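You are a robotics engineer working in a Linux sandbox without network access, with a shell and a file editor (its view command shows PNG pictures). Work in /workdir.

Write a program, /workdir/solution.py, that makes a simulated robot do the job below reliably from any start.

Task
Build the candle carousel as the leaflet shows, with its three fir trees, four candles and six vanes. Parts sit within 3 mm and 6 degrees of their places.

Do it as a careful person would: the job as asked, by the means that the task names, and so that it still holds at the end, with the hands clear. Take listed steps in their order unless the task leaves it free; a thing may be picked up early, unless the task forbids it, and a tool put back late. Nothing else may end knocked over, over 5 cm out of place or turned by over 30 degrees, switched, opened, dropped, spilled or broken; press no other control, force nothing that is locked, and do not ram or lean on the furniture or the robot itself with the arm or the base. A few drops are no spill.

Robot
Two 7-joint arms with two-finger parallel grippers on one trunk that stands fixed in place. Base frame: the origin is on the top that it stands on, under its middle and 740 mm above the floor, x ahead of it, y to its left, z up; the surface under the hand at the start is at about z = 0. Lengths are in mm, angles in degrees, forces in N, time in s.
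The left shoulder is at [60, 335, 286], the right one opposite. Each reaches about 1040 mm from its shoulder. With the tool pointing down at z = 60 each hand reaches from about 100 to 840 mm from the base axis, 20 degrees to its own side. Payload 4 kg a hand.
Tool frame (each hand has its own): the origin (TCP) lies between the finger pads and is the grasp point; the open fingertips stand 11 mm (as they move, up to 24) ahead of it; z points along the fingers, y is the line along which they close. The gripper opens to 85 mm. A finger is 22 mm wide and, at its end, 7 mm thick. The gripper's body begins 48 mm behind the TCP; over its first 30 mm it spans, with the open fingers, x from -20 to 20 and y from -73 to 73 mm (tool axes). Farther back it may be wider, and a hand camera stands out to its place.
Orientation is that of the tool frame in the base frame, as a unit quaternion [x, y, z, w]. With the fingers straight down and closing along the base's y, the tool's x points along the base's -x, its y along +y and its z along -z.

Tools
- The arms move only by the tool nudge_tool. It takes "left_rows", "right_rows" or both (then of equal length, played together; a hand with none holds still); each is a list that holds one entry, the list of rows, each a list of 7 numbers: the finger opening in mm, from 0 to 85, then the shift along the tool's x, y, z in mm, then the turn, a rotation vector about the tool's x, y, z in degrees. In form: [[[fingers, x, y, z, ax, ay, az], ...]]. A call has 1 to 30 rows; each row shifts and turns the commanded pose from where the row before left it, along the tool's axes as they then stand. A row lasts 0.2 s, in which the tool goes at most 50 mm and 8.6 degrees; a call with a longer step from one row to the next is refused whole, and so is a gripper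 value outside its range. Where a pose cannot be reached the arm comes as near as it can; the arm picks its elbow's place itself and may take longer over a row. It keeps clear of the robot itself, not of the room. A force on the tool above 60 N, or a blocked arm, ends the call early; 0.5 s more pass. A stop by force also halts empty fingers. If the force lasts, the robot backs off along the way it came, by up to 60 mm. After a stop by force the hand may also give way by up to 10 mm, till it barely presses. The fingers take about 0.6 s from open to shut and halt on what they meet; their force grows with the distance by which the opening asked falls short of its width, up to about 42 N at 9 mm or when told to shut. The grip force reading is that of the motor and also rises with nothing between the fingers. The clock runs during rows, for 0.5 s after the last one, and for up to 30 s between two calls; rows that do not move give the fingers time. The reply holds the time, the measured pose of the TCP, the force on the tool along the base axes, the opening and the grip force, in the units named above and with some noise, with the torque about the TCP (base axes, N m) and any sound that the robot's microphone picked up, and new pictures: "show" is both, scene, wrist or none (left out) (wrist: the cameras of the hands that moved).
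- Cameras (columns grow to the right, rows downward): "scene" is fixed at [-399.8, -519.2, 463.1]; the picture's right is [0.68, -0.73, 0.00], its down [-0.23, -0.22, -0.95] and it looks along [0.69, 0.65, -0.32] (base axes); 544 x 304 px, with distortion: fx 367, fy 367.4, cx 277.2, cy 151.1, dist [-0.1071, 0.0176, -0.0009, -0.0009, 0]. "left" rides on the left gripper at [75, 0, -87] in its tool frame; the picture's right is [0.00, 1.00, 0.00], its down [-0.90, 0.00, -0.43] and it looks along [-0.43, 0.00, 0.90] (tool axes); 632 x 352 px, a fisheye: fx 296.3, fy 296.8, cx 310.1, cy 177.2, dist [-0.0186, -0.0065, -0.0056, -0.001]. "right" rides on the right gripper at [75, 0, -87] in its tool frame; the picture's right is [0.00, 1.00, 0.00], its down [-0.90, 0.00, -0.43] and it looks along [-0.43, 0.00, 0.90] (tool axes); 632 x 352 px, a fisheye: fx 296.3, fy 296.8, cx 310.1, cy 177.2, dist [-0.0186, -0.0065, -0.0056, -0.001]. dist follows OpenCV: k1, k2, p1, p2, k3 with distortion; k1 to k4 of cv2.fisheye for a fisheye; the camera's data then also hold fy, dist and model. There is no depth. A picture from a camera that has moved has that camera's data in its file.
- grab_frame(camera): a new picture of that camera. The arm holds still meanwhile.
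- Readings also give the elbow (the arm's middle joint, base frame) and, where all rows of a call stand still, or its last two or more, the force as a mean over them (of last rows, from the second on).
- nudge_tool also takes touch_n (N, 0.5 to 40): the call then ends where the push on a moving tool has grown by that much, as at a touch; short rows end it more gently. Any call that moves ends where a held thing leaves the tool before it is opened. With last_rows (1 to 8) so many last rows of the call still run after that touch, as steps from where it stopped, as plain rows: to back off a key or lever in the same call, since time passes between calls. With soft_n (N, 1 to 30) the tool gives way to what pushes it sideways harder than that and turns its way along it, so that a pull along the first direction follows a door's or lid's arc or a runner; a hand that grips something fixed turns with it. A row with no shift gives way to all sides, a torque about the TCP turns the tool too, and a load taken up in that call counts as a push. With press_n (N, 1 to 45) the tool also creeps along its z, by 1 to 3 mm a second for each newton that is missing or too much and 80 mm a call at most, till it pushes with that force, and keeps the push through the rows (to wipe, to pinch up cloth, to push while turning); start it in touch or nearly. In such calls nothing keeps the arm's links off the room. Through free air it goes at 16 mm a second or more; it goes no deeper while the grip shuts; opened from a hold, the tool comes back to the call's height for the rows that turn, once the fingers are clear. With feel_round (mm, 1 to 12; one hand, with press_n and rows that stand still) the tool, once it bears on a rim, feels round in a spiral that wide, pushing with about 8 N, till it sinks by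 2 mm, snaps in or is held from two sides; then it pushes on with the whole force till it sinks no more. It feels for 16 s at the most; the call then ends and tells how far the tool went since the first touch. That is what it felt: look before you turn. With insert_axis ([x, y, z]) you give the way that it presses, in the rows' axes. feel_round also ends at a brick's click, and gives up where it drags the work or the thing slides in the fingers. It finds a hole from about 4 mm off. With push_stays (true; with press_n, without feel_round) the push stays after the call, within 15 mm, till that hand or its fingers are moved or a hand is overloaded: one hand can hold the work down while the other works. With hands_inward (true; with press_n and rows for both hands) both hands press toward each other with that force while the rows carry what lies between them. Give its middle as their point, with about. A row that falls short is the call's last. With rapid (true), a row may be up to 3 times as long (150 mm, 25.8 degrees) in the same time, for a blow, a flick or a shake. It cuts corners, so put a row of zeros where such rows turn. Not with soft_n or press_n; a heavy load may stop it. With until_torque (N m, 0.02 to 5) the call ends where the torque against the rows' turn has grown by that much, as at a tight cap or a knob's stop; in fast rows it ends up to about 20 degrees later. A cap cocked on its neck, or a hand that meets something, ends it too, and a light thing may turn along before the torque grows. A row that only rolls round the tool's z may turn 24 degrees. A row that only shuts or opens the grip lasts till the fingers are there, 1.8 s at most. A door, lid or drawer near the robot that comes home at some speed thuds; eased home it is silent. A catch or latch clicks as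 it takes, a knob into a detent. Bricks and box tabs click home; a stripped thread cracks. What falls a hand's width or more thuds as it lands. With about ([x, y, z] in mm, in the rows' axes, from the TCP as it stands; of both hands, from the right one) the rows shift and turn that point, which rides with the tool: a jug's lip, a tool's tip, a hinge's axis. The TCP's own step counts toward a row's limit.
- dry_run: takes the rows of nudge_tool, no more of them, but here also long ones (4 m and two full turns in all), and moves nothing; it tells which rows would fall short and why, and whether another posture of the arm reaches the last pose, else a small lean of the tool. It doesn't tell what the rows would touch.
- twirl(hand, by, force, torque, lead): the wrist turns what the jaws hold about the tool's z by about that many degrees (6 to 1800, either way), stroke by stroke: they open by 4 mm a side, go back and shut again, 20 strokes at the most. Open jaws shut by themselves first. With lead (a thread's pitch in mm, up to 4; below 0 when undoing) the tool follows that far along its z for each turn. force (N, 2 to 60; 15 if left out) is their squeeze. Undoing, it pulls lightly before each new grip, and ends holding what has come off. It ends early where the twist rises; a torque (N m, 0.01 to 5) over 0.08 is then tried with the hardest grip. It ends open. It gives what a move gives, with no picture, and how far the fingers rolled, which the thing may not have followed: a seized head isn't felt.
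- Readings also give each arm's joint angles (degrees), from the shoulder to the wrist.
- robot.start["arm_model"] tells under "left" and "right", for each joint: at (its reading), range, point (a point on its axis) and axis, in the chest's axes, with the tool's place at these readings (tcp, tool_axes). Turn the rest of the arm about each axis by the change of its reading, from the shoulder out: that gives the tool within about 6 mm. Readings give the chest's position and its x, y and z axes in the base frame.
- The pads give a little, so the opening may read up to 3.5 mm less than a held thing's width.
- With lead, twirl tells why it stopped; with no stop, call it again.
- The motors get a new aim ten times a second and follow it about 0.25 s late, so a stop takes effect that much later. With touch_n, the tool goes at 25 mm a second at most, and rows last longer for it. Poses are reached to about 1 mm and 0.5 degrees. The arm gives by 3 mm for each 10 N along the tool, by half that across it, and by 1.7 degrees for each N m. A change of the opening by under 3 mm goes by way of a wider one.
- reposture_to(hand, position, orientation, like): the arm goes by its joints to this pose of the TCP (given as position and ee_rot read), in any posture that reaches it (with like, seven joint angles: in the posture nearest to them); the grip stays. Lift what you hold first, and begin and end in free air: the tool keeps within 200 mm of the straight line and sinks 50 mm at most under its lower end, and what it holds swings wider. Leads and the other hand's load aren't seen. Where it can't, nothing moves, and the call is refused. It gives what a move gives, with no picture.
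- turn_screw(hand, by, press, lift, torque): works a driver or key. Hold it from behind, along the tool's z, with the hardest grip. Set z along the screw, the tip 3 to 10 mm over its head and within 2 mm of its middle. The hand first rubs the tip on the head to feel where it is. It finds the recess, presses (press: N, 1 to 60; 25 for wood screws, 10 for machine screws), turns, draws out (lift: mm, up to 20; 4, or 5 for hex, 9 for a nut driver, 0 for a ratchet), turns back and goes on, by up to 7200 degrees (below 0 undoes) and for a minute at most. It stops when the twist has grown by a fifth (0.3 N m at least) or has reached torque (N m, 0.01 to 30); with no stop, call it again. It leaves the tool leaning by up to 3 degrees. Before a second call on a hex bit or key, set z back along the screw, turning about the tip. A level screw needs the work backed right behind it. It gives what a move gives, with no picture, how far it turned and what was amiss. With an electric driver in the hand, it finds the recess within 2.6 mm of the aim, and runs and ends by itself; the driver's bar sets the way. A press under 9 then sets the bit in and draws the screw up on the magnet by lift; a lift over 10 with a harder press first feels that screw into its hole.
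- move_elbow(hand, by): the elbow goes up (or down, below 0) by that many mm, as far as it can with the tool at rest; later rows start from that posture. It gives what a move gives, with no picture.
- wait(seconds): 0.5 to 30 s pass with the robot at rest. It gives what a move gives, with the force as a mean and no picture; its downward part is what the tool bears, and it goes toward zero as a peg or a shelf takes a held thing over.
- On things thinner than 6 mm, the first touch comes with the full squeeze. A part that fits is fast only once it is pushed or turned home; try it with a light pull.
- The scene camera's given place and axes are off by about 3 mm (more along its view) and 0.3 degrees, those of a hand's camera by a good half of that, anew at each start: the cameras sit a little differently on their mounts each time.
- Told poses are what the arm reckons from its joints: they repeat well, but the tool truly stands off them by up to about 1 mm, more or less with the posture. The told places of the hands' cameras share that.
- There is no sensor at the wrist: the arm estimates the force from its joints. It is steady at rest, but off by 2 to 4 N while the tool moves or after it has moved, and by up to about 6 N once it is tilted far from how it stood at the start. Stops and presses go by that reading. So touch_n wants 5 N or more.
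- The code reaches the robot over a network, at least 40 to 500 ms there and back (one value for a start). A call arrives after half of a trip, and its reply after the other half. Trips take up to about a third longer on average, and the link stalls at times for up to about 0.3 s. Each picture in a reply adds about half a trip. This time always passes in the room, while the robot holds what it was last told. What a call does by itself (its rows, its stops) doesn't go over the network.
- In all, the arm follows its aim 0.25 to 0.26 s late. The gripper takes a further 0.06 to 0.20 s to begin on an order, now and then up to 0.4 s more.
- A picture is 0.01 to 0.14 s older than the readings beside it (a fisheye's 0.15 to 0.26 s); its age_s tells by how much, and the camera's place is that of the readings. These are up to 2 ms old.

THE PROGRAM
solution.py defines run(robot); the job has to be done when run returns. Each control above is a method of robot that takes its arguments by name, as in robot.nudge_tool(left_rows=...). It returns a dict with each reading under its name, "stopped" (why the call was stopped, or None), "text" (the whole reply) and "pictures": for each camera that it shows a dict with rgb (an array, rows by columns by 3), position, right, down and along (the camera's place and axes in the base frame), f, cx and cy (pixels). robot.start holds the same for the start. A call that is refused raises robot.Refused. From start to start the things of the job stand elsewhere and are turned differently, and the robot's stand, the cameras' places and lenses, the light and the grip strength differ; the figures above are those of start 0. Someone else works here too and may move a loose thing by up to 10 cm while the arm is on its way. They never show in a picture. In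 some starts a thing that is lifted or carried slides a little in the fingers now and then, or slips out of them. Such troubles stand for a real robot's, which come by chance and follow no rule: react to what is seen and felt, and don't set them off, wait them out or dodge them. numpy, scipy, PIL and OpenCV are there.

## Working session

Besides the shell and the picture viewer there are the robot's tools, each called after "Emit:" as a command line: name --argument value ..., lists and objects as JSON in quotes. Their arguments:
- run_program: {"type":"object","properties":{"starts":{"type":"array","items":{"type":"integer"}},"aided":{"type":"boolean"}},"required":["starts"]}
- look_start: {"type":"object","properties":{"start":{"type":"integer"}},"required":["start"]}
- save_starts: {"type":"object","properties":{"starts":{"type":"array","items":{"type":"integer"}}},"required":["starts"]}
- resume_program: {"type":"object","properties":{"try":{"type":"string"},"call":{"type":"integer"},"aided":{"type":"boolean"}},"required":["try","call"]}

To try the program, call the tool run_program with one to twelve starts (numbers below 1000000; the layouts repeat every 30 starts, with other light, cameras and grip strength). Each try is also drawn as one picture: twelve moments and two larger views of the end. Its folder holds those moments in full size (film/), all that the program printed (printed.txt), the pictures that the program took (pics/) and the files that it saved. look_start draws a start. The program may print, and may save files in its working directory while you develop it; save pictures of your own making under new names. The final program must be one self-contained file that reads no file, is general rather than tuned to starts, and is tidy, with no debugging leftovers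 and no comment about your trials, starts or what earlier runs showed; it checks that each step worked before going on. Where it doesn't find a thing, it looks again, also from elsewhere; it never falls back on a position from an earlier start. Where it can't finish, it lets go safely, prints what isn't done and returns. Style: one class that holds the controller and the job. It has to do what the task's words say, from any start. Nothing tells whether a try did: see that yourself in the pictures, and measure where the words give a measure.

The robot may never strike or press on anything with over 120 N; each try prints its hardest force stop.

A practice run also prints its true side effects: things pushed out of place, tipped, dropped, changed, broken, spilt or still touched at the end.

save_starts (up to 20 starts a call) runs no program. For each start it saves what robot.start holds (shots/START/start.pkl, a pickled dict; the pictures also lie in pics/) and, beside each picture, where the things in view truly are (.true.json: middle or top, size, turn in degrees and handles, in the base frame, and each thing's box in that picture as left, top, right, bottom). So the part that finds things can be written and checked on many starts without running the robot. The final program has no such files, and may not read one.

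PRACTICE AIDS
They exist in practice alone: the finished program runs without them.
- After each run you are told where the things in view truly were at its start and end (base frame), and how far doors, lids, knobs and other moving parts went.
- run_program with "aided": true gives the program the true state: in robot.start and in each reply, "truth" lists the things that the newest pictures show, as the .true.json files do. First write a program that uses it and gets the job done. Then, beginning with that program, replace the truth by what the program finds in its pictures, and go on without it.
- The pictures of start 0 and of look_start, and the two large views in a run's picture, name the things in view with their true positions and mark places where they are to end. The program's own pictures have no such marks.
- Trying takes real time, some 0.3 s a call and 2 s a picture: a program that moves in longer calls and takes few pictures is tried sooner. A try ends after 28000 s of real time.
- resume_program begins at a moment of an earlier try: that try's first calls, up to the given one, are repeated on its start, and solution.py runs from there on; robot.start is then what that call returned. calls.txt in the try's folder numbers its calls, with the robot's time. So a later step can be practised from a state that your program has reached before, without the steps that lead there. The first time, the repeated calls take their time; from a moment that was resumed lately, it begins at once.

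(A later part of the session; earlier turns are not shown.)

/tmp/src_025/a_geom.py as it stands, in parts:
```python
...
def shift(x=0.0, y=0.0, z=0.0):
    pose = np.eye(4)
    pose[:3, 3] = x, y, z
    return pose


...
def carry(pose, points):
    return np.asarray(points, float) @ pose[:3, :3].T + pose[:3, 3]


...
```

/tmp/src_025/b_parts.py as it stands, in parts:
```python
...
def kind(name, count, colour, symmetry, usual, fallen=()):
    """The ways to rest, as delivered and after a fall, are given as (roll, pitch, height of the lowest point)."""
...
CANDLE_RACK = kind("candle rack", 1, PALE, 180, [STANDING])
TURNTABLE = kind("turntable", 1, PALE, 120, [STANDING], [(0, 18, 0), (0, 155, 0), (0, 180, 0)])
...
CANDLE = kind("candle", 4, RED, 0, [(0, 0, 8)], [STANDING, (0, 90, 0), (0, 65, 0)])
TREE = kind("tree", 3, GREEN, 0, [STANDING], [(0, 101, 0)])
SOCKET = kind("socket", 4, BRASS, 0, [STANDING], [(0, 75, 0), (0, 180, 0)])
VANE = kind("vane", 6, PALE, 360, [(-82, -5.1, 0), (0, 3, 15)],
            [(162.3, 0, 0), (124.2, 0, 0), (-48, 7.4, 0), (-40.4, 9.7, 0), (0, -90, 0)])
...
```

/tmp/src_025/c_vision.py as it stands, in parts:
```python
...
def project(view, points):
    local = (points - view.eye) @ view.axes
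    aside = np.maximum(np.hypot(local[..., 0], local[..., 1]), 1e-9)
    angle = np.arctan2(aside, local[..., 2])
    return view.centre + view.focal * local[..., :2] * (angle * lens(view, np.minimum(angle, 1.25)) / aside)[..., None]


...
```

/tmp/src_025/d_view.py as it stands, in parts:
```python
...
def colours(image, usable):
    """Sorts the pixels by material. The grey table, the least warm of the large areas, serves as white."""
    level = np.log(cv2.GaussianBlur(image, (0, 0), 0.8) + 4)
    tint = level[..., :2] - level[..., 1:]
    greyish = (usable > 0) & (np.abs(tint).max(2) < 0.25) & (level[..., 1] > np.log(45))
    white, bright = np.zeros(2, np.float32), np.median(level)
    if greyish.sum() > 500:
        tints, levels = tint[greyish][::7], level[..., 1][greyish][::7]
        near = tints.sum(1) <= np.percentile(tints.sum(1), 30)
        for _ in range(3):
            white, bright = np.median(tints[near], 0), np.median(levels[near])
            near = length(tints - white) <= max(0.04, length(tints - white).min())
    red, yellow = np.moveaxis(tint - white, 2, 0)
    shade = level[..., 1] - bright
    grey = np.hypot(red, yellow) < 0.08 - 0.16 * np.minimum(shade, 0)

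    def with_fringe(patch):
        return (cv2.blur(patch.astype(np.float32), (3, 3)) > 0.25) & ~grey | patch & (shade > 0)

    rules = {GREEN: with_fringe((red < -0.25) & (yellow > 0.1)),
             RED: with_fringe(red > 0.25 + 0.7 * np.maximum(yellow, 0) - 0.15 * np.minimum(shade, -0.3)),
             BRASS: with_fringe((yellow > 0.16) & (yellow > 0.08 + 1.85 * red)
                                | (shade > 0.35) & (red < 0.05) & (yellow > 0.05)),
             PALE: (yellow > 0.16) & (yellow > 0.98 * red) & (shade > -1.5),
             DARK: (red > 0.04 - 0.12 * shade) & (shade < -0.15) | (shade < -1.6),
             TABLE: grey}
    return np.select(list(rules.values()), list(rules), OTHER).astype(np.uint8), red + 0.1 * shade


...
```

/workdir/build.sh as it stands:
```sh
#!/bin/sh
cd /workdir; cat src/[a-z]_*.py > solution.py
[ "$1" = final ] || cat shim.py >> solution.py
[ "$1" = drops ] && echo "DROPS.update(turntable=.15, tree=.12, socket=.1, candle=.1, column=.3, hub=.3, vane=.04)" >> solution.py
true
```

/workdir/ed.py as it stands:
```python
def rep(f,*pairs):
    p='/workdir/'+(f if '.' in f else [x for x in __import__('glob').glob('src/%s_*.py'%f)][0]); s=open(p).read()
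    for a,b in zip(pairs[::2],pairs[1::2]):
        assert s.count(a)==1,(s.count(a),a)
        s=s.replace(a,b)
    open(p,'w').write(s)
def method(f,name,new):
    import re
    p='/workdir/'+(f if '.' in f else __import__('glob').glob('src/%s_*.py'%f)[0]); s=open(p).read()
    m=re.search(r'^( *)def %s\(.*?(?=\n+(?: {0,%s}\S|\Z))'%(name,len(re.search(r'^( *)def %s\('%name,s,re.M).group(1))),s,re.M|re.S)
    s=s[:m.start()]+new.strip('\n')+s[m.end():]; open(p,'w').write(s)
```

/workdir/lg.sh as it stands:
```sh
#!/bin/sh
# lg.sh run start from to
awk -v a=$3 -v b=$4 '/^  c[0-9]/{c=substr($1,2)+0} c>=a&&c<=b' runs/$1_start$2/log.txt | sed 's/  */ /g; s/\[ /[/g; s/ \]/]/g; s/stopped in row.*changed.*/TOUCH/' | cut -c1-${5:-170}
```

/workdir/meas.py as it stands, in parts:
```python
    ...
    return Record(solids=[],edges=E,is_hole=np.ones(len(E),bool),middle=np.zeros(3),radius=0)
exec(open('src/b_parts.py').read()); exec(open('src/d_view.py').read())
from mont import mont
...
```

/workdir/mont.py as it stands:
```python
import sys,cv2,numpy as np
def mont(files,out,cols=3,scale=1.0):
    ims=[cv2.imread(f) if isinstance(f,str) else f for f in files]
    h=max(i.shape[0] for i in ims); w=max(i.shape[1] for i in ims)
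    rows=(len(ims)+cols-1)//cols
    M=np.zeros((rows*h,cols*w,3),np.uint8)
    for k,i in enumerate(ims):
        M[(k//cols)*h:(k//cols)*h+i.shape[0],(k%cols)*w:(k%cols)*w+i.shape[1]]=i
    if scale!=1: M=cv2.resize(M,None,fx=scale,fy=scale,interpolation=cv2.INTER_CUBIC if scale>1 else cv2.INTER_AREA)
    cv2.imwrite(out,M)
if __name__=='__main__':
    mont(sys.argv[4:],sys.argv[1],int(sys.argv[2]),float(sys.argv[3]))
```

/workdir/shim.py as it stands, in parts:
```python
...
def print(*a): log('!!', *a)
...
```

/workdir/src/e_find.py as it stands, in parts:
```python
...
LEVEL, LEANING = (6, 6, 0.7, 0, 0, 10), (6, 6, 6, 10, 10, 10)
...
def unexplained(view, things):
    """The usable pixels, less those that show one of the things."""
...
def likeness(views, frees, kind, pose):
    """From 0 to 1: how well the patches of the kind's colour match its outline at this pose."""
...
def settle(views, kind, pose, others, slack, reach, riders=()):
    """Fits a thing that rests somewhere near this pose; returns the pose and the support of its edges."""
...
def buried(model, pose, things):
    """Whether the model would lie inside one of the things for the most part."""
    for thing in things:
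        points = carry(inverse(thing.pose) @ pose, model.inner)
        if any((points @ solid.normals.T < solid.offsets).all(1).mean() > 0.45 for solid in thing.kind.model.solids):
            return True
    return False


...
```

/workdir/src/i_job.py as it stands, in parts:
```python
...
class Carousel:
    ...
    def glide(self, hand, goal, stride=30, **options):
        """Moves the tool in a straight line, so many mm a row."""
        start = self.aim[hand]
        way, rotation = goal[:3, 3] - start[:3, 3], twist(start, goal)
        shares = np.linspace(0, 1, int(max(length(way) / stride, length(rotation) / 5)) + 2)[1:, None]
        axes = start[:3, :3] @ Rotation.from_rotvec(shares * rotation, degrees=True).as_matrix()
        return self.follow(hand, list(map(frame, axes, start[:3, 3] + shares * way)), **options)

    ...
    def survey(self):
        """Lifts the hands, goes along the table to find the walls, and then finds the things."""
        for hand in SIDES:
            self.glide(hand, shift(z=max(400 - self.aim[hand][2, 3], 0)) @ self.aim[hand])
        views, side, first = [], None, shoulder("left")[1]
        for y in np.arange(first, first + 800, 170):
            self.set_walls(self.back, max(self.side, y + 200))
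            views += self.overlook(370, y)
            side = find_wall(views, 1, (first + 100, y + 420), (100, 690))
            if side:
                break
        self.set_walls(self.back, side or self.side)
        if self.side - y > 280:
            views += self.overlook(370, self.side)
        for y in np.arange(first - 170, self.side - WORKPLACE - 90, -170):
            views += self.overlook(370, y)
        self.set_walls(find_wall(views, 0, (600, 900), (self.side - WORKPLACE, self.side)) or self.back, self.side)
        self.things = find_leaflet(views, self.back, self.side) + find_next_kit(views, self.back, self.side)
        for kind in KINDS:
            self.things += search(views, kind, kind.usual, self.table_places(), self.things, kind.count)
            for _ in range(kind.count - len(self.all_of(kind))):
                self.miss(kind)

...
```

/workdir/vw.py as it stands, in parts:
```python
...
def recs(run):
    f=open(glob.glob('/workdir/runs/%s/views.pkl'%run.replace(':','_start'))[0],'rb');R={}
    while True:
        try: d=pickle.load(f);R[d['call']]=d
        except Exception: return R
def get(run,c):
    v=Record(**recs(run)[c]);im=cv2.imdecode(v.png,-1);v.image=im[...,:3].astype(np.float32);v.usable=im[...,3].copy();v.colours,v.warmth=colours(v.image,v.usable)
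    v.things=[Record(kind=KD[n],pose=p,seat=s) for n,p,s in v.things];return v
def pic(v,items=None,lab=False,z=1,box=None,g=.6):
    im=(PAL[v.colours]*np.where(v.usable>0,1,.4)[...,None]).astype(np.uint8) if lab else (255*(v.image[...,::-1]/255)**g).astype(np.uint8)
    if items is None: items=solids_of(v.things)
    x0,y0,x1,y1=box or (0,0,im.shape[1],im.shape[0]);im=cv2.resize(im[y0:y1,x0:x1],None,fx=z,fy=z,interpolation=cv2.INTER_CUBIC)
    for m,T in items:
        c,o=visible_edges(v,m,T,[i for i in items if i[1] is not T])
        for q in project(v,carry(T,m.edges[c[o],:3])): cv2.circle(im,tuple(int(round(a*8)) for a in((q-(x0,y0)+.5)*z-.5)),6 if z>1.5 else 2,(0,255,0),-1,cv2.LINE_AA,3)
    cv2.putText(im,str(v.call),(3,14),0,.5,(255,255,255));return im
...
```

```bash
cd /workdir && grep -v ' rep ' runs/027_start206/log.txt | cut -c1-150 | grep -v "locate \(tree\|socket\|candle\)" | head -90
```

```text
offsets {'left': array([-1.7, -0.2,  1.2]), 'right': array([ 1.2, -0.3, -0.5])}
PICK column [497.9 848.6  15.3] left grip 6 [488.5 785.3  28.7] [-108.4   39.3  167. ] cost 3.0 cpu 1.7
  c1 795s l gl  [478.2 738.9 105.3] err [0. 0. 0.] F [-1.   1.8 -1.3] gap 40.4  
  c6 look l
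 locate column merit 0.72 [498.  847.4  15.5] [-100.   90.    0.] d [ 0.1 -1.2  0.2] [-0.1 -0.   0. ]
  c7 812s l gl  [488.6 784.1 108.7] err [ 0.1 -0.5 -0.4] F [-0.6  2.9 -3.6] gap 40.4  
  c8 816s l gl {'touch_n': 9} [488.6 784.1  28.7] err [-0.4  0.2  0.4] F [-1.3  1.1  2.7] gap 40.0  
  c9 817s l gl  [488.6 784.1  28.7] err [0.1 0.  0.3] F [-0.1  0.4  1.3] gap 20.4  
  c10 819s l gl  [488.6 784.1 108.7] err [-0.9  0.2 -0.8] F [ 0.1  0.6 -2.6] gap 20.4  
  c11 look l
 grip column merit 0.65 at [-40.5  -0.9  50.4] d [-0.  -0.4 -0.9] [ 0.2 -0.3  0.7]
PUT column left [350.9 554.  132.3] [-36.5 -50.3 178.9] cost 1.4
  c15 look l
 grip column merit 0.62 at [-40.4  -1.2  50.1] d [ 0.1 -0.3 -0.2] [ 0.1 -0.   0.1]
 locate base merit 0.51 [358.4 547.1   0.8] [ 2.4  0.  -0. ] d [-2.8  0.8 -0.1] [-0.  0. -0.]
  c16 831s l gl  [348.2 555.3 347.9] err [-0.3 -0.5 -0. ] F [-1.7  0.7 -0.4] gap 20.4  
  c17 833s l gl  [348.2 555.3 296.9] err [ 0.1  0.  -0.2] F [-1.5  0.9 -0.5] gap 20.4  
  c18 836s l gl {'touch_n': 7} [348.2 555.3 280.9] err [-0.  -0.3  1. ] F [0.2 0.3 0.7] gap 20.4  
  c19 843s l gl {'touch_n': 9} [348.2 555.3 134.2] err [ 0.3 -0.7  0.2] F [ 0.6 -2.1  0.7] gap 19.6  
  c20 844s l gl {'touch_n': 9} [348.2 555.3 124.4] err [ 0.3 -0.3  4.6] F [-0.6 -1.5  0.5] gap 19.6 stopped in rowthe force on the tool changed by 
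 LOWERED column height -1.4 calls 4 off [-0.4  0. ]
  c21 845s l gl  [348.2 555.3 129. ] err [-1.3  2.  -0.7] F [-1.2  0.8 -2.2] gap 30.8  
  c22 847s l gl  [346.9 557.3 158.3] err [ 0.2 -0.2  0.6] F [-1.6  0.4 -1.5] gap 30.8  
  c23 look l
 locate column merit 0.71 [359.4 545.8  66.7] [-27.6   0.   -0. ] d [ 0.9 -1.9 -0.5] [-0.  0. -0.]
  c24 850s l gl  [346.9 557.3 345.8] err [-0.6  0.   0.8] F [-1.5  2.2 -1.2] gap 30.8  
PICK hub [637.  870.2   2.1] left grip 1 [632.3 869.1  50.3] [ 14.2 -20.  180. ] cost 0.2 cpu 0.3
  c28 860s l gl  [632.3 869.1 140.3] err [0.1 0.4 0.3] F [-2.2  1.2 -0.4] gap 39.6  
  c29 look l
 locate hub merit 0.64 [635.3 869.    2.4] [-15.6  -0.   -0. ] d [-1.6 -1.2  0.2] [-0.  -0.   0.2]
  c30 862s l gl  [630.7 867.8 140.5] err [-0.3  0.6 -0. ] F [-1.3  2.2 -0.6] gap 39.6  
  c31 866s l gl {'touch_n': 9} [630.7 867.8  50.5] err [ 0.8 -0.3 -1.4] F [-0.5  0.8 -0.6] gap 39.6  
  c32 868s l gl  [631.5 867.5  49.1] err [0.4 0.1 1.3] F [0.3 0.5 0. ] gap 20.4  
  c33 870s l gl  [631.5 867.5 139.1] err [-0.5  0.4 -0.1] F [ 0.5  1.9 -3.2] gap 20.4  
  c34 look l
 grip hub merit 0.93 at [-11.8   0.2  47.1] d [0.1 0.2 0.2] [-2.5  0.5  6. ]
PUT hub left [354.2 548.7 227.1] [ -21.3  -19.5 -179.7] cost 1.1
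  c38 look l
 grip hub merit 0.99 at [-11.8   0.2  47. ] d [ 0.  -0.1 -0.1] [0.  0.1 0.3]
 locate base merit 0.73 [359.1 546.8   0.8] [ 2.4 -0.  -0. ] d [ 0.6 -0.3  0. ] [-0. -0.  0.]
  c39 879s l gl  [354.5 548.3 363.1] err [ 0.4 -0.4  0.3] F [-1.2  0.3 -2. ] gap 20.4  
  c40 881s l gl  [354.5 548.3 282.1] err [-0.1  0.4  0.2] F [-2.3  1.4 -2. ] gap 20.4  
  c41 884s l gl {'touch_n': 7} [354.5 548.3 266.1] err [ 0.6 -0.   0.9] F [1.1 1.3 0.7] gap 20.4  
  c42 887s l gl {'touch_n': 9} [354.5 548.3 219.7] err [ 1.4 -0.2  5.1] F [ 1.  -0.4  0.3] gap 20.4 stopped in row the force on the tool changed b 
 LOWERED hub height -0.8 calls 3 off [-1.4 -0.3]
  c43 888s l gl  [354.5 548.3 224.8] err [0.5 0.6 0. ] F [-1.7  1.5 -1.1] gap 30.8  
  c44 889s l gl  [354.5 548.3 254.8] err [-0.3  0.1  0. ] F [-2.4  1.  -1. ] gap 30.8  
  c45 look l
 locate hub merit 0.86 [359.9 546.6 176.6] [-57.6  -0.   -0. ] d [ 1.3 -0.1 -0.7] [-0.  0. -0.]
  c46 892s l gl  [354.5 548.3 332.3] err [-0.2  0.4  0.4] F [-2.9  0.4 -0.9] gap 30.8  
INSPECT
  c50 905s l gl  [469.1 506.8 310. ] err [-0.4 -0.1 -0.4] F [-1.7  1.2 -1.4] gap 85.2  
  c51 look l
  c53 look l
  c55 look l
  c58 look l
 locate turntable merit 0.63 [362.8 547.6  33.7] [33.2 -0.  -0. ] d [1.  2.5 0.8] [-0. -0.  0.]
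 locate hub merit 0.86 [361.5 546.8 177.3] [-57.6  -0.    0. ] d [1.6 0.2 0.7] [ 0.  0. -0.]
!! inspected: least 0.31 socket, highest 2.0 socket vanes [15.6  5.   4.8  5.2  4.2  4.3]
!! The carousel is built.
END 928 s sim, 135 s real, 60 calls
```

```bash
cd /workdir; pgrep -f mock.py | wc -l; cat /tmp/mock_026.txt; ls -t /tmp/mock*/log.txt | head -3; ./build.sh; sh lg.sh 025 239 60 80 160 | grep -v " rep "; grep -n "^ found" runs/025_start239/log.txt | cut -c1-100; sh lg.sh 025 204 0 3 200; sh lg.sh 025 220 0 4 200
```

```text
0
Traceback (most recent call last):
  File "/workdir/mock.py", line 51, in <module>
    r=Fake(n); r.width={}; c=Mock(r)
                             ~~~~^^^
  File "<string>", line 1831, in __init__
  File "<string>", line 1010, in __init__
  File "<string>", line 1909, in mount_offset
KeyError: 'hand'
Traceback (most recent call last):
  File "/workdir/mock.py", line 51, in <module>
    r=Fake(n); r.width={}; c=Mock(r)
                             ~~~~^^^
  File "<string>", line 1831, in __init__
  File "<string>", line 1010, in __init__
  File "<string>", line 1909, in mount_offset
KeyError: 'hand'
Traceback (most recent call last):
  File "/workdir/mock.py", line 51, in <module>
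    r=Fake(n); r.width={}; c=Mock(r)
                             ~~~~^^^
  File "<string>", line 1831, in __init__
  File "<string>", line 1010, in __init__
  File "<string>", line 1909, in mount_offset
KeyError: 'hand'
Traceback (most recent call last):
  File "/workdir/mock.py", line 51, in <module>
    r=Fake(n); r.width={}; c=Mock(r)
                             ~~~~^^^
  File "<string>", line 1831, in __init__
  File "<string>", line 1010, in __init__
  File "<string>", line 1909, in mount_offset
KeyError: 'hand'
Traceback (most recent call last):
  File "/workdir/mock.py", line 51, in <module>
    r=Fake(n); r.width={}; c=Mock(r)
                             ~~~~^^^
  File "<string>", line 1831, in __init__
  File "<string>", line 1010, in __init__
  File "<string>", line 1909, in mount_offset
KeyError: 'hand'
Traceback (most recent call last):
  File "/workdir/mock.py", line 51, in <module>
    r=Fake(n); r.width={}; c=Mock(r)
                             ~~~~^^^
  File "<string>", line 1831, in __init__
  File "<string>", line 1010, in __init__
  File "<string>", line 1909, in mount_offset
KeyError: 'hand'
Traceback (most recent call last):
  File "/workdir/mock.py", line 51, in <module>
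    r=Fake(n); r.width={}; c=Mock(r)
                             ~~~~^^^
  File "<string>", line 1831, in __init__
  File "<string>", line 1010, in __init__
  File "<string>", line 1909, in mount_offset
KeyError: 'hand'
Traceback (most recent call last):
  File "/workdir/mock.py", line 51, in <module>
    r=Fake(n); r.width={}; c=Mock(r)
                             ~~~~^^^
  File "<string>", line 1831, in __init__
  File "<string>", line 1010, in __init__
  File "<string>", line 1909, in mount_offset
KeyError: 'hand'
Traceback (most recent call last):
  File "/workdir/mock.py", line 51, in <module>
    r=Fake(n); r.width={}; c=Mock(r)
                             ~~~~^^^
  File "<string>", line 1831, in __init__
  File "<string>", line 1010, in __init__
  File "<string>", line 1909, in mount_offset
KeyError: 'hand'
Traceback (most recent call last):
  File "/workdir/mock.py", line 51, in <module>
    r=Fake(n); r.width={}; c=Mock(r)
                             ~~~~^^^
  File "<string>", line 1831, in __init__
  File "<string>", line 1010, in __init__
  File "<string>", line 1909, in mount_offset
KeyError: 'hand'
Traceback (most recent call last):
  File "/workdir/mock.py", line 51, in <module>
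    r=Fake(n); r.width={}; c=Mock(r)
                             ~~~~^^^
  File "<string>", line 1831, in __init__
  File "<string>", line 1010, in __init__
  File "<string>", line 1909, in mount_offset
KeyError: 'hand'
Traceback (most recent call last):
  File "/workdir/mock.py", line 51, in <module>
    r=Fake(n); r.width={}; c=Mock(r)
                             ~~~~^^^
  File "<string>", line 1831, in __init__
  File "<string>", line 1010, in __init__
  File "<string>", line 1909, in mount_offset
KeyError: 'hand'
Traceback (most recent call last):
  File "/workdir/mock.py", line 51, in <module>
    r=Fake(n); r.width={}; c=Mock(r)
                             ~~~~^^^
  File "<string>", line 1831, in __init__
  File "<string>", line 1010, in __init__
  File "<string>", line 1909, in mount_offset
KeyError: 'hand'
Traceback (most recent call last):
  File "/workdir/mock.py", line 51, in <module>
    r=Fake(n); r.width={}; c=Mock(r)
                             ~~~~^^^
  File "<string>", line 1831, in __init__
  File "<string>", line 1010, in __init__
  File "<string>", line 1909, in mount_offset
KeyError: 'hand'
Traceback (most recent call last):
  File "/workdir/mock.py", line 51, in <module>
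    r=Fake(n); r.width={}; c=Mock(r)
                             ~~~~^^^
  File "<string>", line 1831, in __init__
  File "<string>", line 1010, in __init__
  File "<string>", line 1909, in mount_offset
KeyError: 'hand'
Traceback (most recent call last):
  File "/workdir/mock.py", line 51, in <module>
    r=Fake(n); r.width={}; c=Mock(r)
                             ~~~~^^^
  File "<string>", line 1831, in __init__
  File "<string>", line 1010, in __init__
  File "<string>", line 1909, in mount_offset
KeyError: 'hand'
Traceback (most recent call last):
  File "/workdir/mock.py", line 51, in <module>
    r=Fake(n); r.width={}; c=Mock(r)
                             ~~~~^^^
  File "<string>", line 1831, in __init__
  File "<string>", line 1010, in __init__
  File "<string>", line 1909, in mount_offset
KeyError: 'hand'
Traceback (most recent call last):
  File "/workdir/mock.py", line 51, in <module>
    r=Fake(n); r.width={}; c=Mock(r)
                             ~~~~^^^
  File "<string>", line 1831, in __init__
  File "<string>", line 1010, in __init__
  File "<string>", line 1909, in mount_offset
KeyError: 'hand'
Traceback (most recent call last):
  File "/workdir/mock.py", line 51, in <module>
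    r=Fake(n); r.width={}; c=Mock(r)
                             ~~~~^^^
  File "<string>", line 1831, in __init__
  File "<string>", line 1010, in __init__
  File "<string>", line 1909, in mount_offset
KeyError: 'hand'
Traceback (most recent call last):
  File "/workdir/mock.py", line 51, in <module>
    r=Fake(n); r.width={}; c=Mock(r)
                             ~~~~^^^
  File "<string>", line 1831, in __init__
  File "<string>", line 1010, in __init__
  File "<string>", line 1909, in mount_offset
KeyError: 'hand'
Traceback (most recent call last):
  File "/workdir/mock.py", line 51, in <module>
    r=Fake(n); r.width={}; c=Mock(r)
                             ~~~~^^^
  File "<string>", line 1831, in __init__
  File "<string>", line 1010, in __init__
  File "<string>", line 1909, in mount_offset
KeyError: 'hand'
Traceback (most recent call last):
  File "/workdir/mock.py", line 51, in <module>
    r=Fake(n); r.width={}; c=Mock(r)
                             ~~~~^^^
  File "<string>", line 1831, in __init__
  File "<string>", line 1010, in __init__
  File "<string>", line 1909, in mount_offset
KeyError: 'hand'
Traceback (most recent call last):
  File "/workdir/mock.py", line 51, in <module>
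    r=Fake(n); r.width={}; c=Mock(r)
                             ~~~~^^^
  File "<string>", line 1831, in __init__
  File "<string>", line 1010, in __init__
  File "<string>", line 1909, in mount_offset
KeyError: 'hand'
Traceback (most recent call last):
  File "/workdir/mock.py", line 51, in <module>
    r=Fake(n); r.width={}; c=Mock(r)
                             ~~~~^^^
  File "<string>", line 1831, in __init__
  File "<string>", line 1010, in __init__
  File "<string>", line 1909, in mount_offset
KeyError: 'hand'
Traceback (most recent call last):
  File "/workdir/mock.py", line 51, in <module>
    r=Fake(n); r.width={}; c=Mock(r)
                             ~~~~^^^
  File "<string>", line 1831, in __init__
  File "<string>", line 1010, in __init__
  File "<string>", line 1909, in mount_offset
KeyError: 'hand'
Traceback (most recent call last):
  File "/workdir/mock.py", line 51, in <module>
    r=Fake(n); r.width={}; c=Mock(r)
                             ~~~~^^^
  File "<string>", line 1831, in __init__
  File "<string>", line 1010, in __init__
  File "<string>", line 1909, in mount_offset
KeyError: 'hand'
Traceback (most recent call last):
  File "/workdir/mock.py", line 51, in <module>
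    r=Fake(n); r.width={}; c=Mock(r)
                             ~~~~^^^
  File "<string>", line 1831, in __init__
  File "<string>", line 1010, in __init__
  File "<string>", line 1909, in mount_offset
KeyError: 'hand'
Traceback (most recent call last):
  File "/workdir/mock.py", line 51, in <module>
    r=Fake(n); r.width={}; c=Mock(r)
                             ~~~~^^^
  File "<string>", line 1831, in __init__
  File "<string>", line 1010, in __init__
  File "<string>", line 1909, in mount_offset
KeyError: 'hand'
== 0: put 20 setdown 0 meet 12 END 1087 s sim, 86 s real, 543 calls
== 1: put 20 setdown 0 meet 12 END 1071 s sim, 134 s real, 524 calls
== 2: put 0 setdown 0 meet 0 
== 3: put 0 setdown 0 meet 0 
== 4: put 0 setdown 0 meet 0 
== 5: put 0 setdown 0 meet 0 
== 6: put 0 setdown 0 meet 0 
== 7: put 0 setdown 0 meet 0 
== 8: put 0 setdown 0 meet 0 
== 9: put 0 setdown 0 meet 0 
== 10: put 0 setdown 0 meet 0 
== 11: put 0 setdown 0 meet 0 
== 12: put 0 setdown 0 meet 0 
== 13: put 0 setdown 0 meet 0 
== 14: put 0 setdown 0 meet 0 
== 15: put 0 setdown 0 meet 0 
== 16: put 0 setdown 0 meet 0 
== 17: put 0 setdown 0 meet 0 
== 18: put 0 setdown 0 meet 0 
== 19: put 0 setdown 0 meet 0 
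== 20: put 0 setdown 0 meet 0 
== 21: put 0 setdown 0 meet 0 
== 22: put 0 setdown 0 meet 0 
== 23: put 0 setdown 0 meet 0 
== 24: put 0 setdown 0 meet 0 
== 25: put 0 setdown 0 meet 0 
== 26: put 0 setdown 0 meet 0 
== 27: put 0 setdown 0 meet 0 
== 28: put 0 setdown 0 meet 0 
== 29: put 0 setdown 0 meet 0 
/tmp/mock1/log.txt
/tmp/mock29/log.txt
/tmp/mock28/log.txt
 c61 look r
 c67 look l
 c70 look l
 c73 look l
 c76 look l
SEEK got 0.32 [327.9 80.6 8.7] [1.1 -3.4 -16.] cpu 14
PICK turntable [387.2 -131.6 0.] right grip 0 [393.2 -137.2 39.4] [-42.6 36. 180.] cost 0.3 cpu 1.2
 c77 202s r gl [484.4 -330. 732.3] err [0.1 0. 0.] F [3.1 -0.2 -2.4] gap 45.9 
33: found leaflet 0.59 [500.9  86.5   0. ] [-0.5  0.   0. ]
34: found yellow cap 0.68 [ 342.3 -395.2   -0. ] [ 0.3 -0.  -0. ]
35: found green cap 0.68 [ 342.3 -395.2   -0. ] [ 0.3 -0.  -0. ]
36: found blue cap 0.68 [ 342.3 -395.2   -0. ] [ 0.3 -0.  -0. ]
37: found red cap 0.68 [ 342.3 -395.2   -0. ] [ 0.3 -0.  -0. ]
38: found thin mould 0.68 [ 342.3 -395.2   -0. ] [ 0.3 -0.  -0. ]
39: found plug 0.68 [ 342.3 -395.2   -0. ] [ 0.3 -0.  -0. ]
40: found middle mould 0.68 [ 342.3 -395.2   -0. ] [ 0.3 -0.  -0. ]
41: found thick mould 0.68 [ 342.3 -395.2   -0. ] [ 0.3 -0.  -0. ]
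42: found base 0.81 [326.2  87.4  -1.9] [-1.4  0.  -0. ]
43: found vane rack 0.72 [306.3 396.8   0.5] [-174.    0.    0.]
44: found candle rack 0.42 [ 145.5 -112.7   -0.3] [-102.8   -0.    -0. ]
45: found turntable 0.79 [ 387.2 -131.6    0. ] [17.4  0.  -0. ]
46: found hub 0.78 [453.1 310.6  -0.4] [-30.1   0.    0. ]
47: found column 0.84 [441.1 422.6  -0.1] [ 0. -0.  0.]
48: found candle 0.75 [ 132.1 -174.3    7.9] [ 0.  0. -0.]
49: found candle 0.72 [ 143.  -125.6    7.7] [-0.  0. -0.]
50: found candle 0.72 [153.8 -76.6   7.5] [0. 0. 0.]
51: found candle 0.68 [165.3 -28.2   7.6] [-0.  0.  0.]
52: found tree 0.76 [ 611.1 -186.8   -0.6] [ 0. -0.  0.]
53: found tree 0.59 [ 398.4 -366.2   -0.6] [-0.  0.  0.]
54: found tree 0.58 [ 390.8 -295.8   -0.6] [-0. -0. -0.]
55: found socket 0.71 [ 480.  -275.4   -0.6] [-0.  0.  0.]
56: found socket 0.44 [ 266.8 -186.4   -0.3] [ 0.  0. -0.]
57: found socket 0.33 [  31.6 -243.8   -0.9] [ 0.  0. -0.]
58: found vane 0.84 [172.  526.6   5. ] [-137.6   -5.1  -82. ]
59: found vane 0.81 [ 70.4 147.2   3.4] [-114.    -5.1  -82. ]
60: found vane 0.80 [303.5 420.3  15.6] [95.7  3.   0. ]
61: found vane 0.80 [240.9 365.9  14.7] [-84.   3.   0.]
62: found vane 0.76 [549.5 438.8   4.5] [ -0.2  -5.1 -82. ]
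63: found vane 0.75 [372.8 569.9   4.6] [-41.2  -5.1 -82. ]
offsets {'left': array([-2.1, 1.4, 1.5]), 'right': array([1.9, 0.2, -1.1])}
 c1 2s l gl [542.1 -35.8 400.] err [-0.6 0.3 -10.4] F [-0.2 -0.1 -0.1] gap 85.1 
!! Setback: the left hand did not get to its goal: 
 c2 2s l gl [541.5 -35.5 400.] err [-0.4 1. -7.4] F [-1.8 2.3 0.5] gap 85.1 
 c3 4s r gl [425.3 -407.8 400.] err [-0.5 0. 0.8] F [0.6 1.4 -0.3] gap 85.1 
offsets {'left': array([-0.2, -0.1, -2.7]), 'right': array([0.6, 2.8, -3.7])}
 c1 2s l gl [541.9 -40.3 400.] err [-1.3 0.7 -12.] F [0.7 -0.8 0.8] gap 85.2 
!! Setback: the left hand did not get to its goal: 
 c2 2s l gl [540.6 -39.6 400.] err [-0.8 0.5 -9.7] F [0.2 0.7 2.5] gap 85.2 
!! Setback: the left hand did not get to its goal: 
 c3 3s l gl [539.8 -39.1 400.] err [-0.1 -0.2 -6.3] F [0.4 -0.6 1.3] gap 85.2 
 c4 5s r gl [438.2 -474.7 400.] err [-0.4 0. 0.3] F [-1.7 0.7 1.1] gap 85.2 
```

```bash
cd /workdir && python3 - <<'EOF'
from vw import *
for k,z in((SOCKET,19.3),(SOCKET,12),(CANDLE,18),(CANDLE,20),(VANE,15),(TREE,8)): print(k.name,z,(k.model.inner[:,2]<z).mean())
R=recs('025:239');cs=[c for c in sorted(R) if c<330]
p=shift(282.6,-296,0);ims=[]
for c in cs:
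    v=get('025:239',c)
    q=project(v,carry(p,[0,0,15]))
    if 20<q[0]<610 and 20<q[1]<330 and v.usable[int(q[1]),int(q[0])] and (c<77 or c>300):
        x,y=int(q[0]),int(q[1]);box=(x-20,y-20,x+20,y+20)
        pose,sup=settle([v],SOCKET,p,[],LEVEL,6)
        print(c,q.round(),'%.2f %.2f'%(sup,likeness([v],[v.usable>0],SOCKET,pose)))
        ims+=[pic(v,[],False,5,box),pic(v,[],True,5,box)]
mont(ims,'v/a.png',8)
EOF
```

```text
socket 19.3 0.43333333333333335
socket 12 0.23333333333333334
candle 18 0.3
candle 20 0.3
vane 15 0.13333333333333333
tree 8 0.13333333333333333
27 [261. 255.] 0.85 0.37
30 [260. 161.] 0.70 0.11
52 [317. 135.] 0.61 0.05
55 [211. 212.] 0.70 0.87
58 [317. 288.] 0.67 0.35
304 [316. 134.] 0.66 0.12
307 [209. 213.] 0.62 0.87
310 [317. 289.] 0.64 0.25
```

View /workdir/v/a.png

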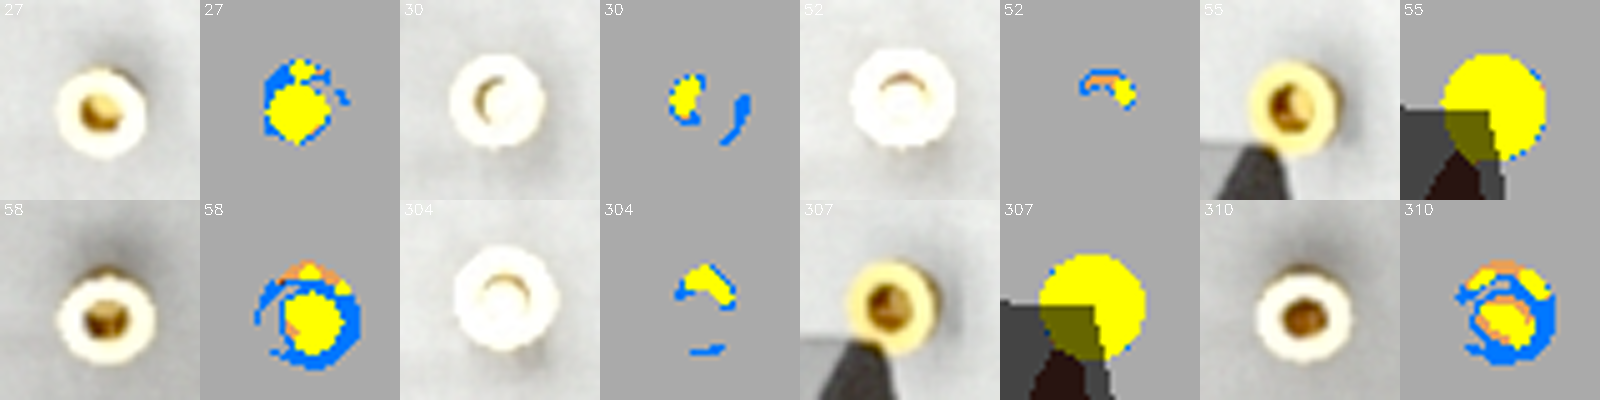

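```bash
cd /workdir && cat > t63.py <<'EOF'
from vw import *
import vw,collections
src=open('src/d_view.py').read()
new=src.replace("""                                | (shade > 0.35) & (red < 0.05) & (yellow > 0.05)),""","""                                | ((shade > 0.35) & (yellow > 0.05) | glint) & (red < 0.05)),""").replace("""
    def with_fringe""","""    glint = (image[..., 1] > 240) & (cv2.morphologyEx(shade, cv2.MORPH_TOPHAT, np.ones((45, 45))) > 0.13)

    def with_fringe""")
assert new!=src
ns=dict(vars(vw));exec(new,ns);col2=ns['colours']
S=collections.defaultdict(list);extra=[]
for d in sorted(glob.glob('runs/02[235]_start*')):
    run=d[5:].replace('_start',':');R=recs(run);cs=sorted(R)
    first=[c for c in cs if R[c]['things']][0];things=get(run,first).things
    views=[get(run,c) for c in cs if c<first]
    for mode in (0,1):
        if mode:
            for v in views:
                old=v.colours;v.colours,_=col2(v.image,v.usable);extra.append((((v.colours!=old)&(v.usable>0)).sum(),run,v.call))
        for i,t in enumerate(things):
            if t.kind in (SOCKET,VANE,TURNTABLE,CANDLE_RACK):
                fr=[unexplained(v,[o for o in things if o is not t and o.kind.colour==t.kind.colour]) for v in views]
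                S[t.kind.name,mode].append(likeness(views,fr,t.kind,t.pose))
    recs.cache_clear()
for k in sorted(S): print(k,np.percentile(S[k],[0,2,5,20,50]).round(2))
for k in ('socket','vane'): print(k,np.sort(np.array(S[k,1])-S[k,0])[[0,1,2,-3,-2,-1]])
print(sorted(extra)[-5:],np.median([e[0] for e in extra]))
EOF
time python3 t63.py; cat t58.py
```

```text
('candle rack', 0) [0.63 0.69 0.71 0.72 0.74]
('candle rack', 1) [0.63 0.69 0.71 0.72 0.74]
('socket', 0) [0.36 0.47 0.51 0.68 0.84]
('socket', 1) [0.36 0.47 0.51 0.69 0.85]
('turntable', 0) [0.48 0.79 0.95 0.96 0.97]
('turntable', 1) [0.48 0.79 0.95 0.96 0.97]
('vane', 0) [0.7  0.83 0.86 0.89 0.91]
('vane', 1) [0.7  0.83 0.86 0.89 0.91]
socket [-0.2  -0.1   0.    0.12  0.23  0.32]
vane [0. 0. 0. 0. 0. 0.]
[(np.int64(5143), '025:239', 24), (np.int64(10733), '025:206', 16), (np.int64(11458), '025:206', 27), (np.int64(25934), '025:206', 13), (np.int64(26949), '025:206', 10)] 0.0
import os; os.environ['OMP_NUM_THREADS']=os.environ['OPENBLAS_NUM_THREADS']='1'
from vw import *
import time
runs=[r.split('/')[-1].replace('_start',':') for p in sys.argv[1:] for r in sorted(glob.glob('/workdir/runs/%s_start*'%p))]
for run in runs:
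    recs.cache_clear();R=recs(run);cs=sorted(R);back,side=R[cs[-1]]['walls']
    V=[get(run,c) for c in cs if not R[c]['things']];old=get(run,next(c for c in cs if R[c]['things'])).things
    c=world(V[0]);c.set_walls(back,side);t=time.process_time()
    c.things=find_leaflet(V,back,side)+find_next_kit(V,back,side);msg=[]
    for kind in KINDS:
        F=search(V,kind,kind.usual,c.table_places(),c.things,kind.count+1);c.things+=F[:kind.count]
        O=[x for x in old if x.kind is kind]
        if len(F)<kind.count: msg.append('MISS %s (old %d)'%(kind.name,len(O)))
        for f in F[:kind.count]:
            if min([apart(f.pose,o.pose) for o in O]+[99])>4: msg.append('NEW %s %s %.2f'%(kind.name,f.pose[:3,3].round(),f.merit))
        for f in F[kind.count:]: msg.append('extra %s %s %.2f'%(kind.name,(f.pose[:3,3]-(back,side,0)).round(),f.merit))
    if msg: print(run,'; '.join(msg),'%.0fs'%(time.process_time()-t),flush=True)
real	0m35.012s
user	0m30.401s
sys	0m1.415s
```

```bash
cd /workdir && sed -i 's/np.ones((45, 45))) > 0.13/np.ones((25, 25))) > 0.17/' t63.py && cat >> t63.py <<'EOF'
for c in (27,30,52,58,304,310):
    v=get('025:239',c);v.colours,_=col2(v.image,v.usable);pose,sup=settle([v],SOCKET,shift(282.6,-296,0),[],LEVEL,6)
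    print(c,'%.2f %.2f'%(sup,likeness([v],[v.usable>0],SOCKET,pose)))
EOF
python3 t63.py
```

```text
('candle rack', 0) [0.63 0.69 0.71 0.72 0.74]
('candle rack', 1) [0.63 0.69 0.71 0.72 0.74]
('socket', 0) [0.36 0.47 0.51 0.68 0.84]
('socket', 1) [0.36 0.47 0.51 0.7  0.85]
('turntable', 0) [0.48 0.79 0.95 0.96 0.97]
('turntable', 1) [0.48 0.79 0.95 0.96 0.97]
('vane', 0) [0.7  0.83 0.86 0.89 0.91]
('vane', 1) [0.7  0.83 0.86 0.89 0.91]
socket [0.   0.   0.   0.09 0.23 0.29]
vane [0. 0. 0. 0. 0. 0.]
[(np.int64(3459), '025:239', 24), (np.int64(3995), '025:206', 27), (np.int64(6362), '025:206', 16), (np.int64(8582), '025:206', 10), (np.int64(8929), '025:206', 13)] 0.0
27 0.85 0.79
30 0.70 0.84
52 0.61 0.68
58 0.67 0.77
304 0.66 0.81
310 0.64 0.73
```

```bash
cd /workdir && cat > e1.py <<'EOF'
from ed import *
rep('d',"""                                | (shade > 0.35) & (red < 0.05) & (yellow > 0.05)),""","""                                | (glint | (shade > 0.35) & (yellow > 0.05)) & (red < 0.05)),""","""
    def with_fringe""","""    glint = (image[..., 1] > 240) & (cv2.morphologyEx(shade, cv2.MORPH_TOPHAT, np.ones((25, 25))) > 0.17)

    def with_fringe""")
rep('e','.mean() > 0.45 for solid','.mean() > 0.38 for solid','Whether the model would lie inside one of the things for the most part.','Whether the model would lie deeper in one of the things than any hole lets it.')
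rep('i','self.glide(hand, shift(z=max(400 - self.aim[hand][2, 3], 0)) @ self.aim[hand])','self.glide(hand, shift(z=max(370 - self.aim[hand][2, 3], 0)) @ self.aim[hand])')
EOF
python3 e1.py; ./build.sh; (python3 t58.py 025 > /tmp/t58_a.txt 2>&1 &) ; timeout 500 python3 t58.py 023; cat /tmp/t58_a.txt; grep -h -m1 " c1 " runs/0[12]*/log.txt | sed 's/  */ /g' | awk '{print $8,$9,$10,$11,$12,$13}' | grep -o 'err.*\]' | sort -t' ' -k4 | awk '{v=$NF; gsub(/\]/,"",v); if (v<-3) print}' | head
```

```text
023:180 NEW candle [187. -54.   8.] 0.60 29s
023:190 NEW candle [ 314. -268.    8.] 0.75 30s
025:206 MISS candle rack (old 0); NEW vane [123. 633.   4.] 0.37 33s
025:239 NEW socket [ 282. -296.   -0.] 0.57 29s
err [-0.1 -0.1 -0.1]
err [ 0.1 -0.2 -0.1]
err [ 0.1 -0.2 -0.2]
err [ 0.3 -0.2 -0.2]
err [ 0. -0.2 -0.3]
err [-0.3 0. -0.2]
err [-0.4 0.2 -0.2]
err [-0.9 -0.5 -0.2]
err [ 0. -0.3 -0.2]
err [-0.1 -0.7 -0.3]
```

```bash
cd /workdir && sed -i 's/max(370 - self.aim/max(385 - self.aim/' src/i_job.py && ./build.sh && python3 vw.py 025:206 -r 10 13 27 -l 10 13 27; (sh mockall.sh > /tmp/mock_026.txt 2>&1 &)
```

```text
(no output)
```

View /workdir/v/a.png

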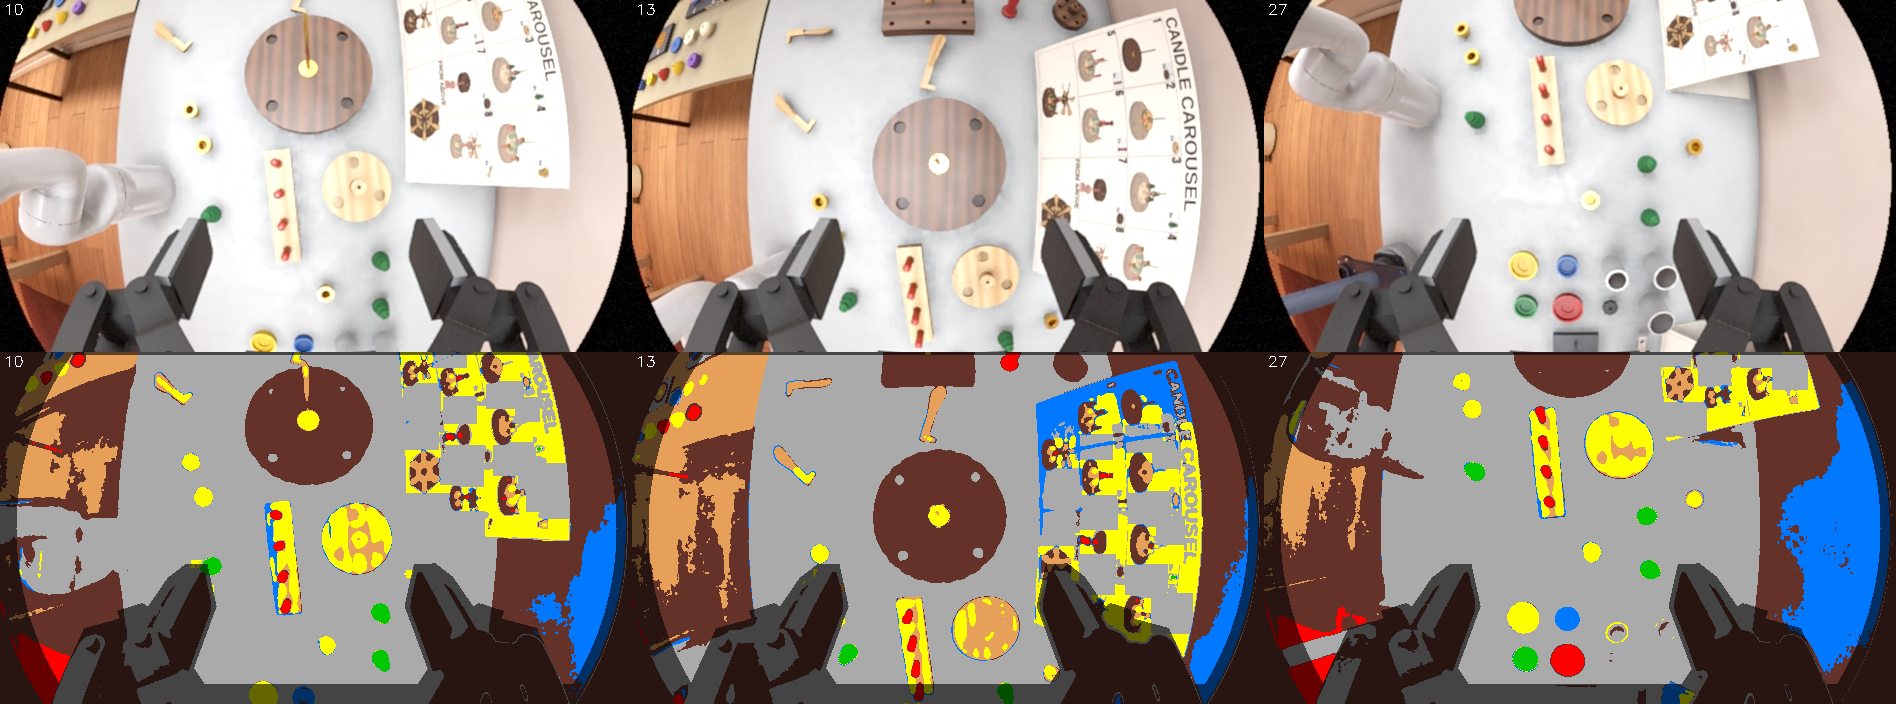

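```bash
cd /workdir && grep -n "colour\b\|colours\b\|colours_shown" src/*.py | grep -v '"""' | cut -c1-170; cat src/f_room.py; grep -n "colour" shim.py mock.py
```

```text
src/a_geom.py:3:Every part has a small solid model. Its colour gives a first place, its edges the exact one.
src/b_parts.py:35:def kind(name, count, colour, symmetry, usual, fallen=()):
src/b_parts.py:43:    return Record(name=name, model=model, count=count, colour=colour, symmetry=symmetry,
src/c_vision.py:65:    colours = sum(sample(view.image, line + k * along[:, None]) for k in (-1, 0, 1)) / 3
src/c_vision.py:66:    slope = length(ndimage.gaussian_filter1d(colours, 1.3, axis=1, order=1, mode="nearest"))
src/c_vision.py:71:    brightness = colours[:, 3:-3].mean(2)[best]
src/d_view.py:40:def colours(image, usable):
src/d_view.py:86:    view.colours, view.warmth = colours(view.image, view.usable)
src/e_find.py:43:        free &= (outline == 0) | (view.colours != thing.kind.colour)
src/e_find.py:54:            coloured[number] += np.count_nonzero(view.colours[region & free] == kind.colour)
src/e_find.py:60:def colours_shown(views, kind, pose, others):
src/e_find.py:63:    return np.concatenate([sample(view.colours, project(view, points), False)[in_sight(view, points, others)]
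src/e_find.py:87:        shown = colours_shown(views, rider.kind, spin(pose, angle) @ rider.seat.pose, [])
src/e_find.py:88:        merits[number] += np.where(shown == rider.kind.colour, 0.5, -0.5).sum()
src/e_find.py:114:    matches = colours_shown(views, kind, pose, others) == kind.colour
src/e_find.py:131:    signs = [cv2.GaussianBlur(np.where(free, view.colours == kind.colour, 0.25).astype(np.float32), (0, 0), 1.5)
src/e_find.py:163:        return sum(sample((view.colours == DARK) * view.usable, project(view, ring), False).mean(1) for view in views)
src/f_room.py:9:def obstacle(name, colour, solid):
src/f_room.py:10:    return Record(name=name, colour=colour, model=shape([solid]))
src/f_room.py:13:NEXT_KIT = [obstacle(name, colour, prism(spokes(24)[:, :2] * radius, 0, height, shift(x, y)))
src/f_room.py:14:            for name, colour, radius, height, x, y in (
src/i_job.py:352:        return colours_shown(views, thing.kind, thing.pose, solids_of(self.others(thing))) == thing.kind.colour
# ---------------------------------------------------------------- the room

WORKPLACE = 1085
ROBOT_FEET = [block((-130, 75), (-52, 52), (0, 115)), block((-300, 20), (-25, 25), (0, 800)),
              *(prism(spokes(16)[:, :2] * radius, low, high, shift(60, y))
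                for y in (-330, 330) for radius, low, high in ((59, 0, 240), (78, 225, 345)))]


def obstacle(name, colour, solid):
    return Record(name=name, colour=colour, model=shape([solid]))


NEXT_KIT = [obstacle(name, colour, prism(spokes(24)[:, :2] * radius, 0, height, shift(x, y)))
            for name, colour, radius, height, x, y in (
                ("yellow cap", BRASS, 24, 15, -120, -30), ("green cap", GREEN, 22, 15, -120, -115),
                ("blue cap", OTHER, 18.5, 15, -40, -30), ("red cap", RED, 28, 15, -40, -115),
                ("thin mould", OTHER, 15.5, 91, 40, -30), ("plug", OTHER, 15, 15, 40, -115),
                ("middle mould", OTHER, 18.5, 91, 120, -30), ("thick mould", OTHER, 21.5, 91, 120, -115))]


def surroundings(back, side):
    """The table, the walls at its corner, the window's sill and frame, and the far part of the next workplace."""
    far = 2000
    return [block(*extent, spacing=far) for extent in (
        ((-far, far), (-far, far), (-far, 0)),
        ((back, far), (-far, far), (0, far)), ((-far, far), (side, far), (0, far)),
        ((-far, back - 300), (side - 95, far), (200, 260)), ((-far, back - 340), (side - 42, far), (250, far)),
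        ((back - 620, back - 185), (-far, side - WORKPLACE - 150), (0, 140)),
        ((back - 150, far), (-far, side - WORKPLACE - 160), (0, 270)))]


def warmer_beyond(views, places, direction):
    """From 0 to 1 for each place: how clearly the grey table gives way to something warmer there. Unseen is nan."""
    probes = places[..., None, :] + np.array([-12, -8, -4, 4, 8, 12])[:, None] * direction
    total, weights = 0, 0
    for view in views:
        pixels = project(view, probes)
        warmth = sample(view.warmth, pixels)
        weight = sample(view.usable, pixels, False).min(-1) / length(places - view.eye) ** 4
        total = total + weight * np.tanh((warmth[..., 3:].mean(-1) - warmth[..., :3].mean(-1)) / 0.07)
        weights = weights + weight
    return total / np.where(weights > 0, weights, np.nan)


def find_wall(views, axis, across, along):
    """Where the foot of the wall runs that bounds this axis; None if the views show no such wall."""
    offsets = np.arange(*across, 3.0)
    places = offsets[:, None, None] * np.eye(3)[axis] + np.arange(*along, 10.0)[:, None] * np.eye(3)[1 - axis]
    steps = warmer_beyond(views, places, np.eye(3)[axis])
    merits = np.nansum(steps, 1) / (np.isfinite(steps).sum(1) + 10)
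    return offsets[merits.argmax()] - 4 if merits.max() > 0.45 else None


def find_leaflet(views, back, side):
    """A list with the leaflet that stands at the back wall; empty if the views show none."""
    xs, ys = np.arange(back - 320, back - 100, 3.0), np.arange(side - WORKPLACE, side, 6.0)
    places = xs[:, None, None] * np.eye(3)[0] + ys[:, None] * np.eye(3)[1]
    merits = ndimage.uniform_filter1d(np.nan_to_num(warmer_beyond(views, places, np.eye(3)[0])), 70, mode="constant")
    row, column = np.unravel_index(merits.argmax(), merits.shape)
    pose, merit = fit(views, LEAFLET.model, shift(xs[row], ys[column]), (3, 15, 0, 0, 0, 1), reaches=(10, 8, 6, 4))
    return [new_thing(LEAFLET, pose, merit)] if merits.max() > 0.5 else []


def find_next_kit(views, back, side):
    """The nearest things of the next workplace; if the views show them otherwise, a block over all their space."""
    border = shift(back - 357, side - WORKPLACE)
    whole = shape([solid for kind in NEXT_KIT for solid in kind.model.solids])
    pose, merit = best_fit(fit(views, whole, shift(*off) @ border, (6, 6, 0, 0, 0, 1)) for off in 8 * spokes(6))
    if merit < 0.45:
        return [new_thing(obstacle("next kit", OTHER, block((-265, 170), (-150, 0), (0, 140))), border, 0)]
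    return [new_thing(kind, pose, merit) for kind in NEXT_KIT]


shim.py:30:        d = {k: x for k, x in vars(v).items() if k not in ('image', 'colours', 'warmth', 'usable')}
```

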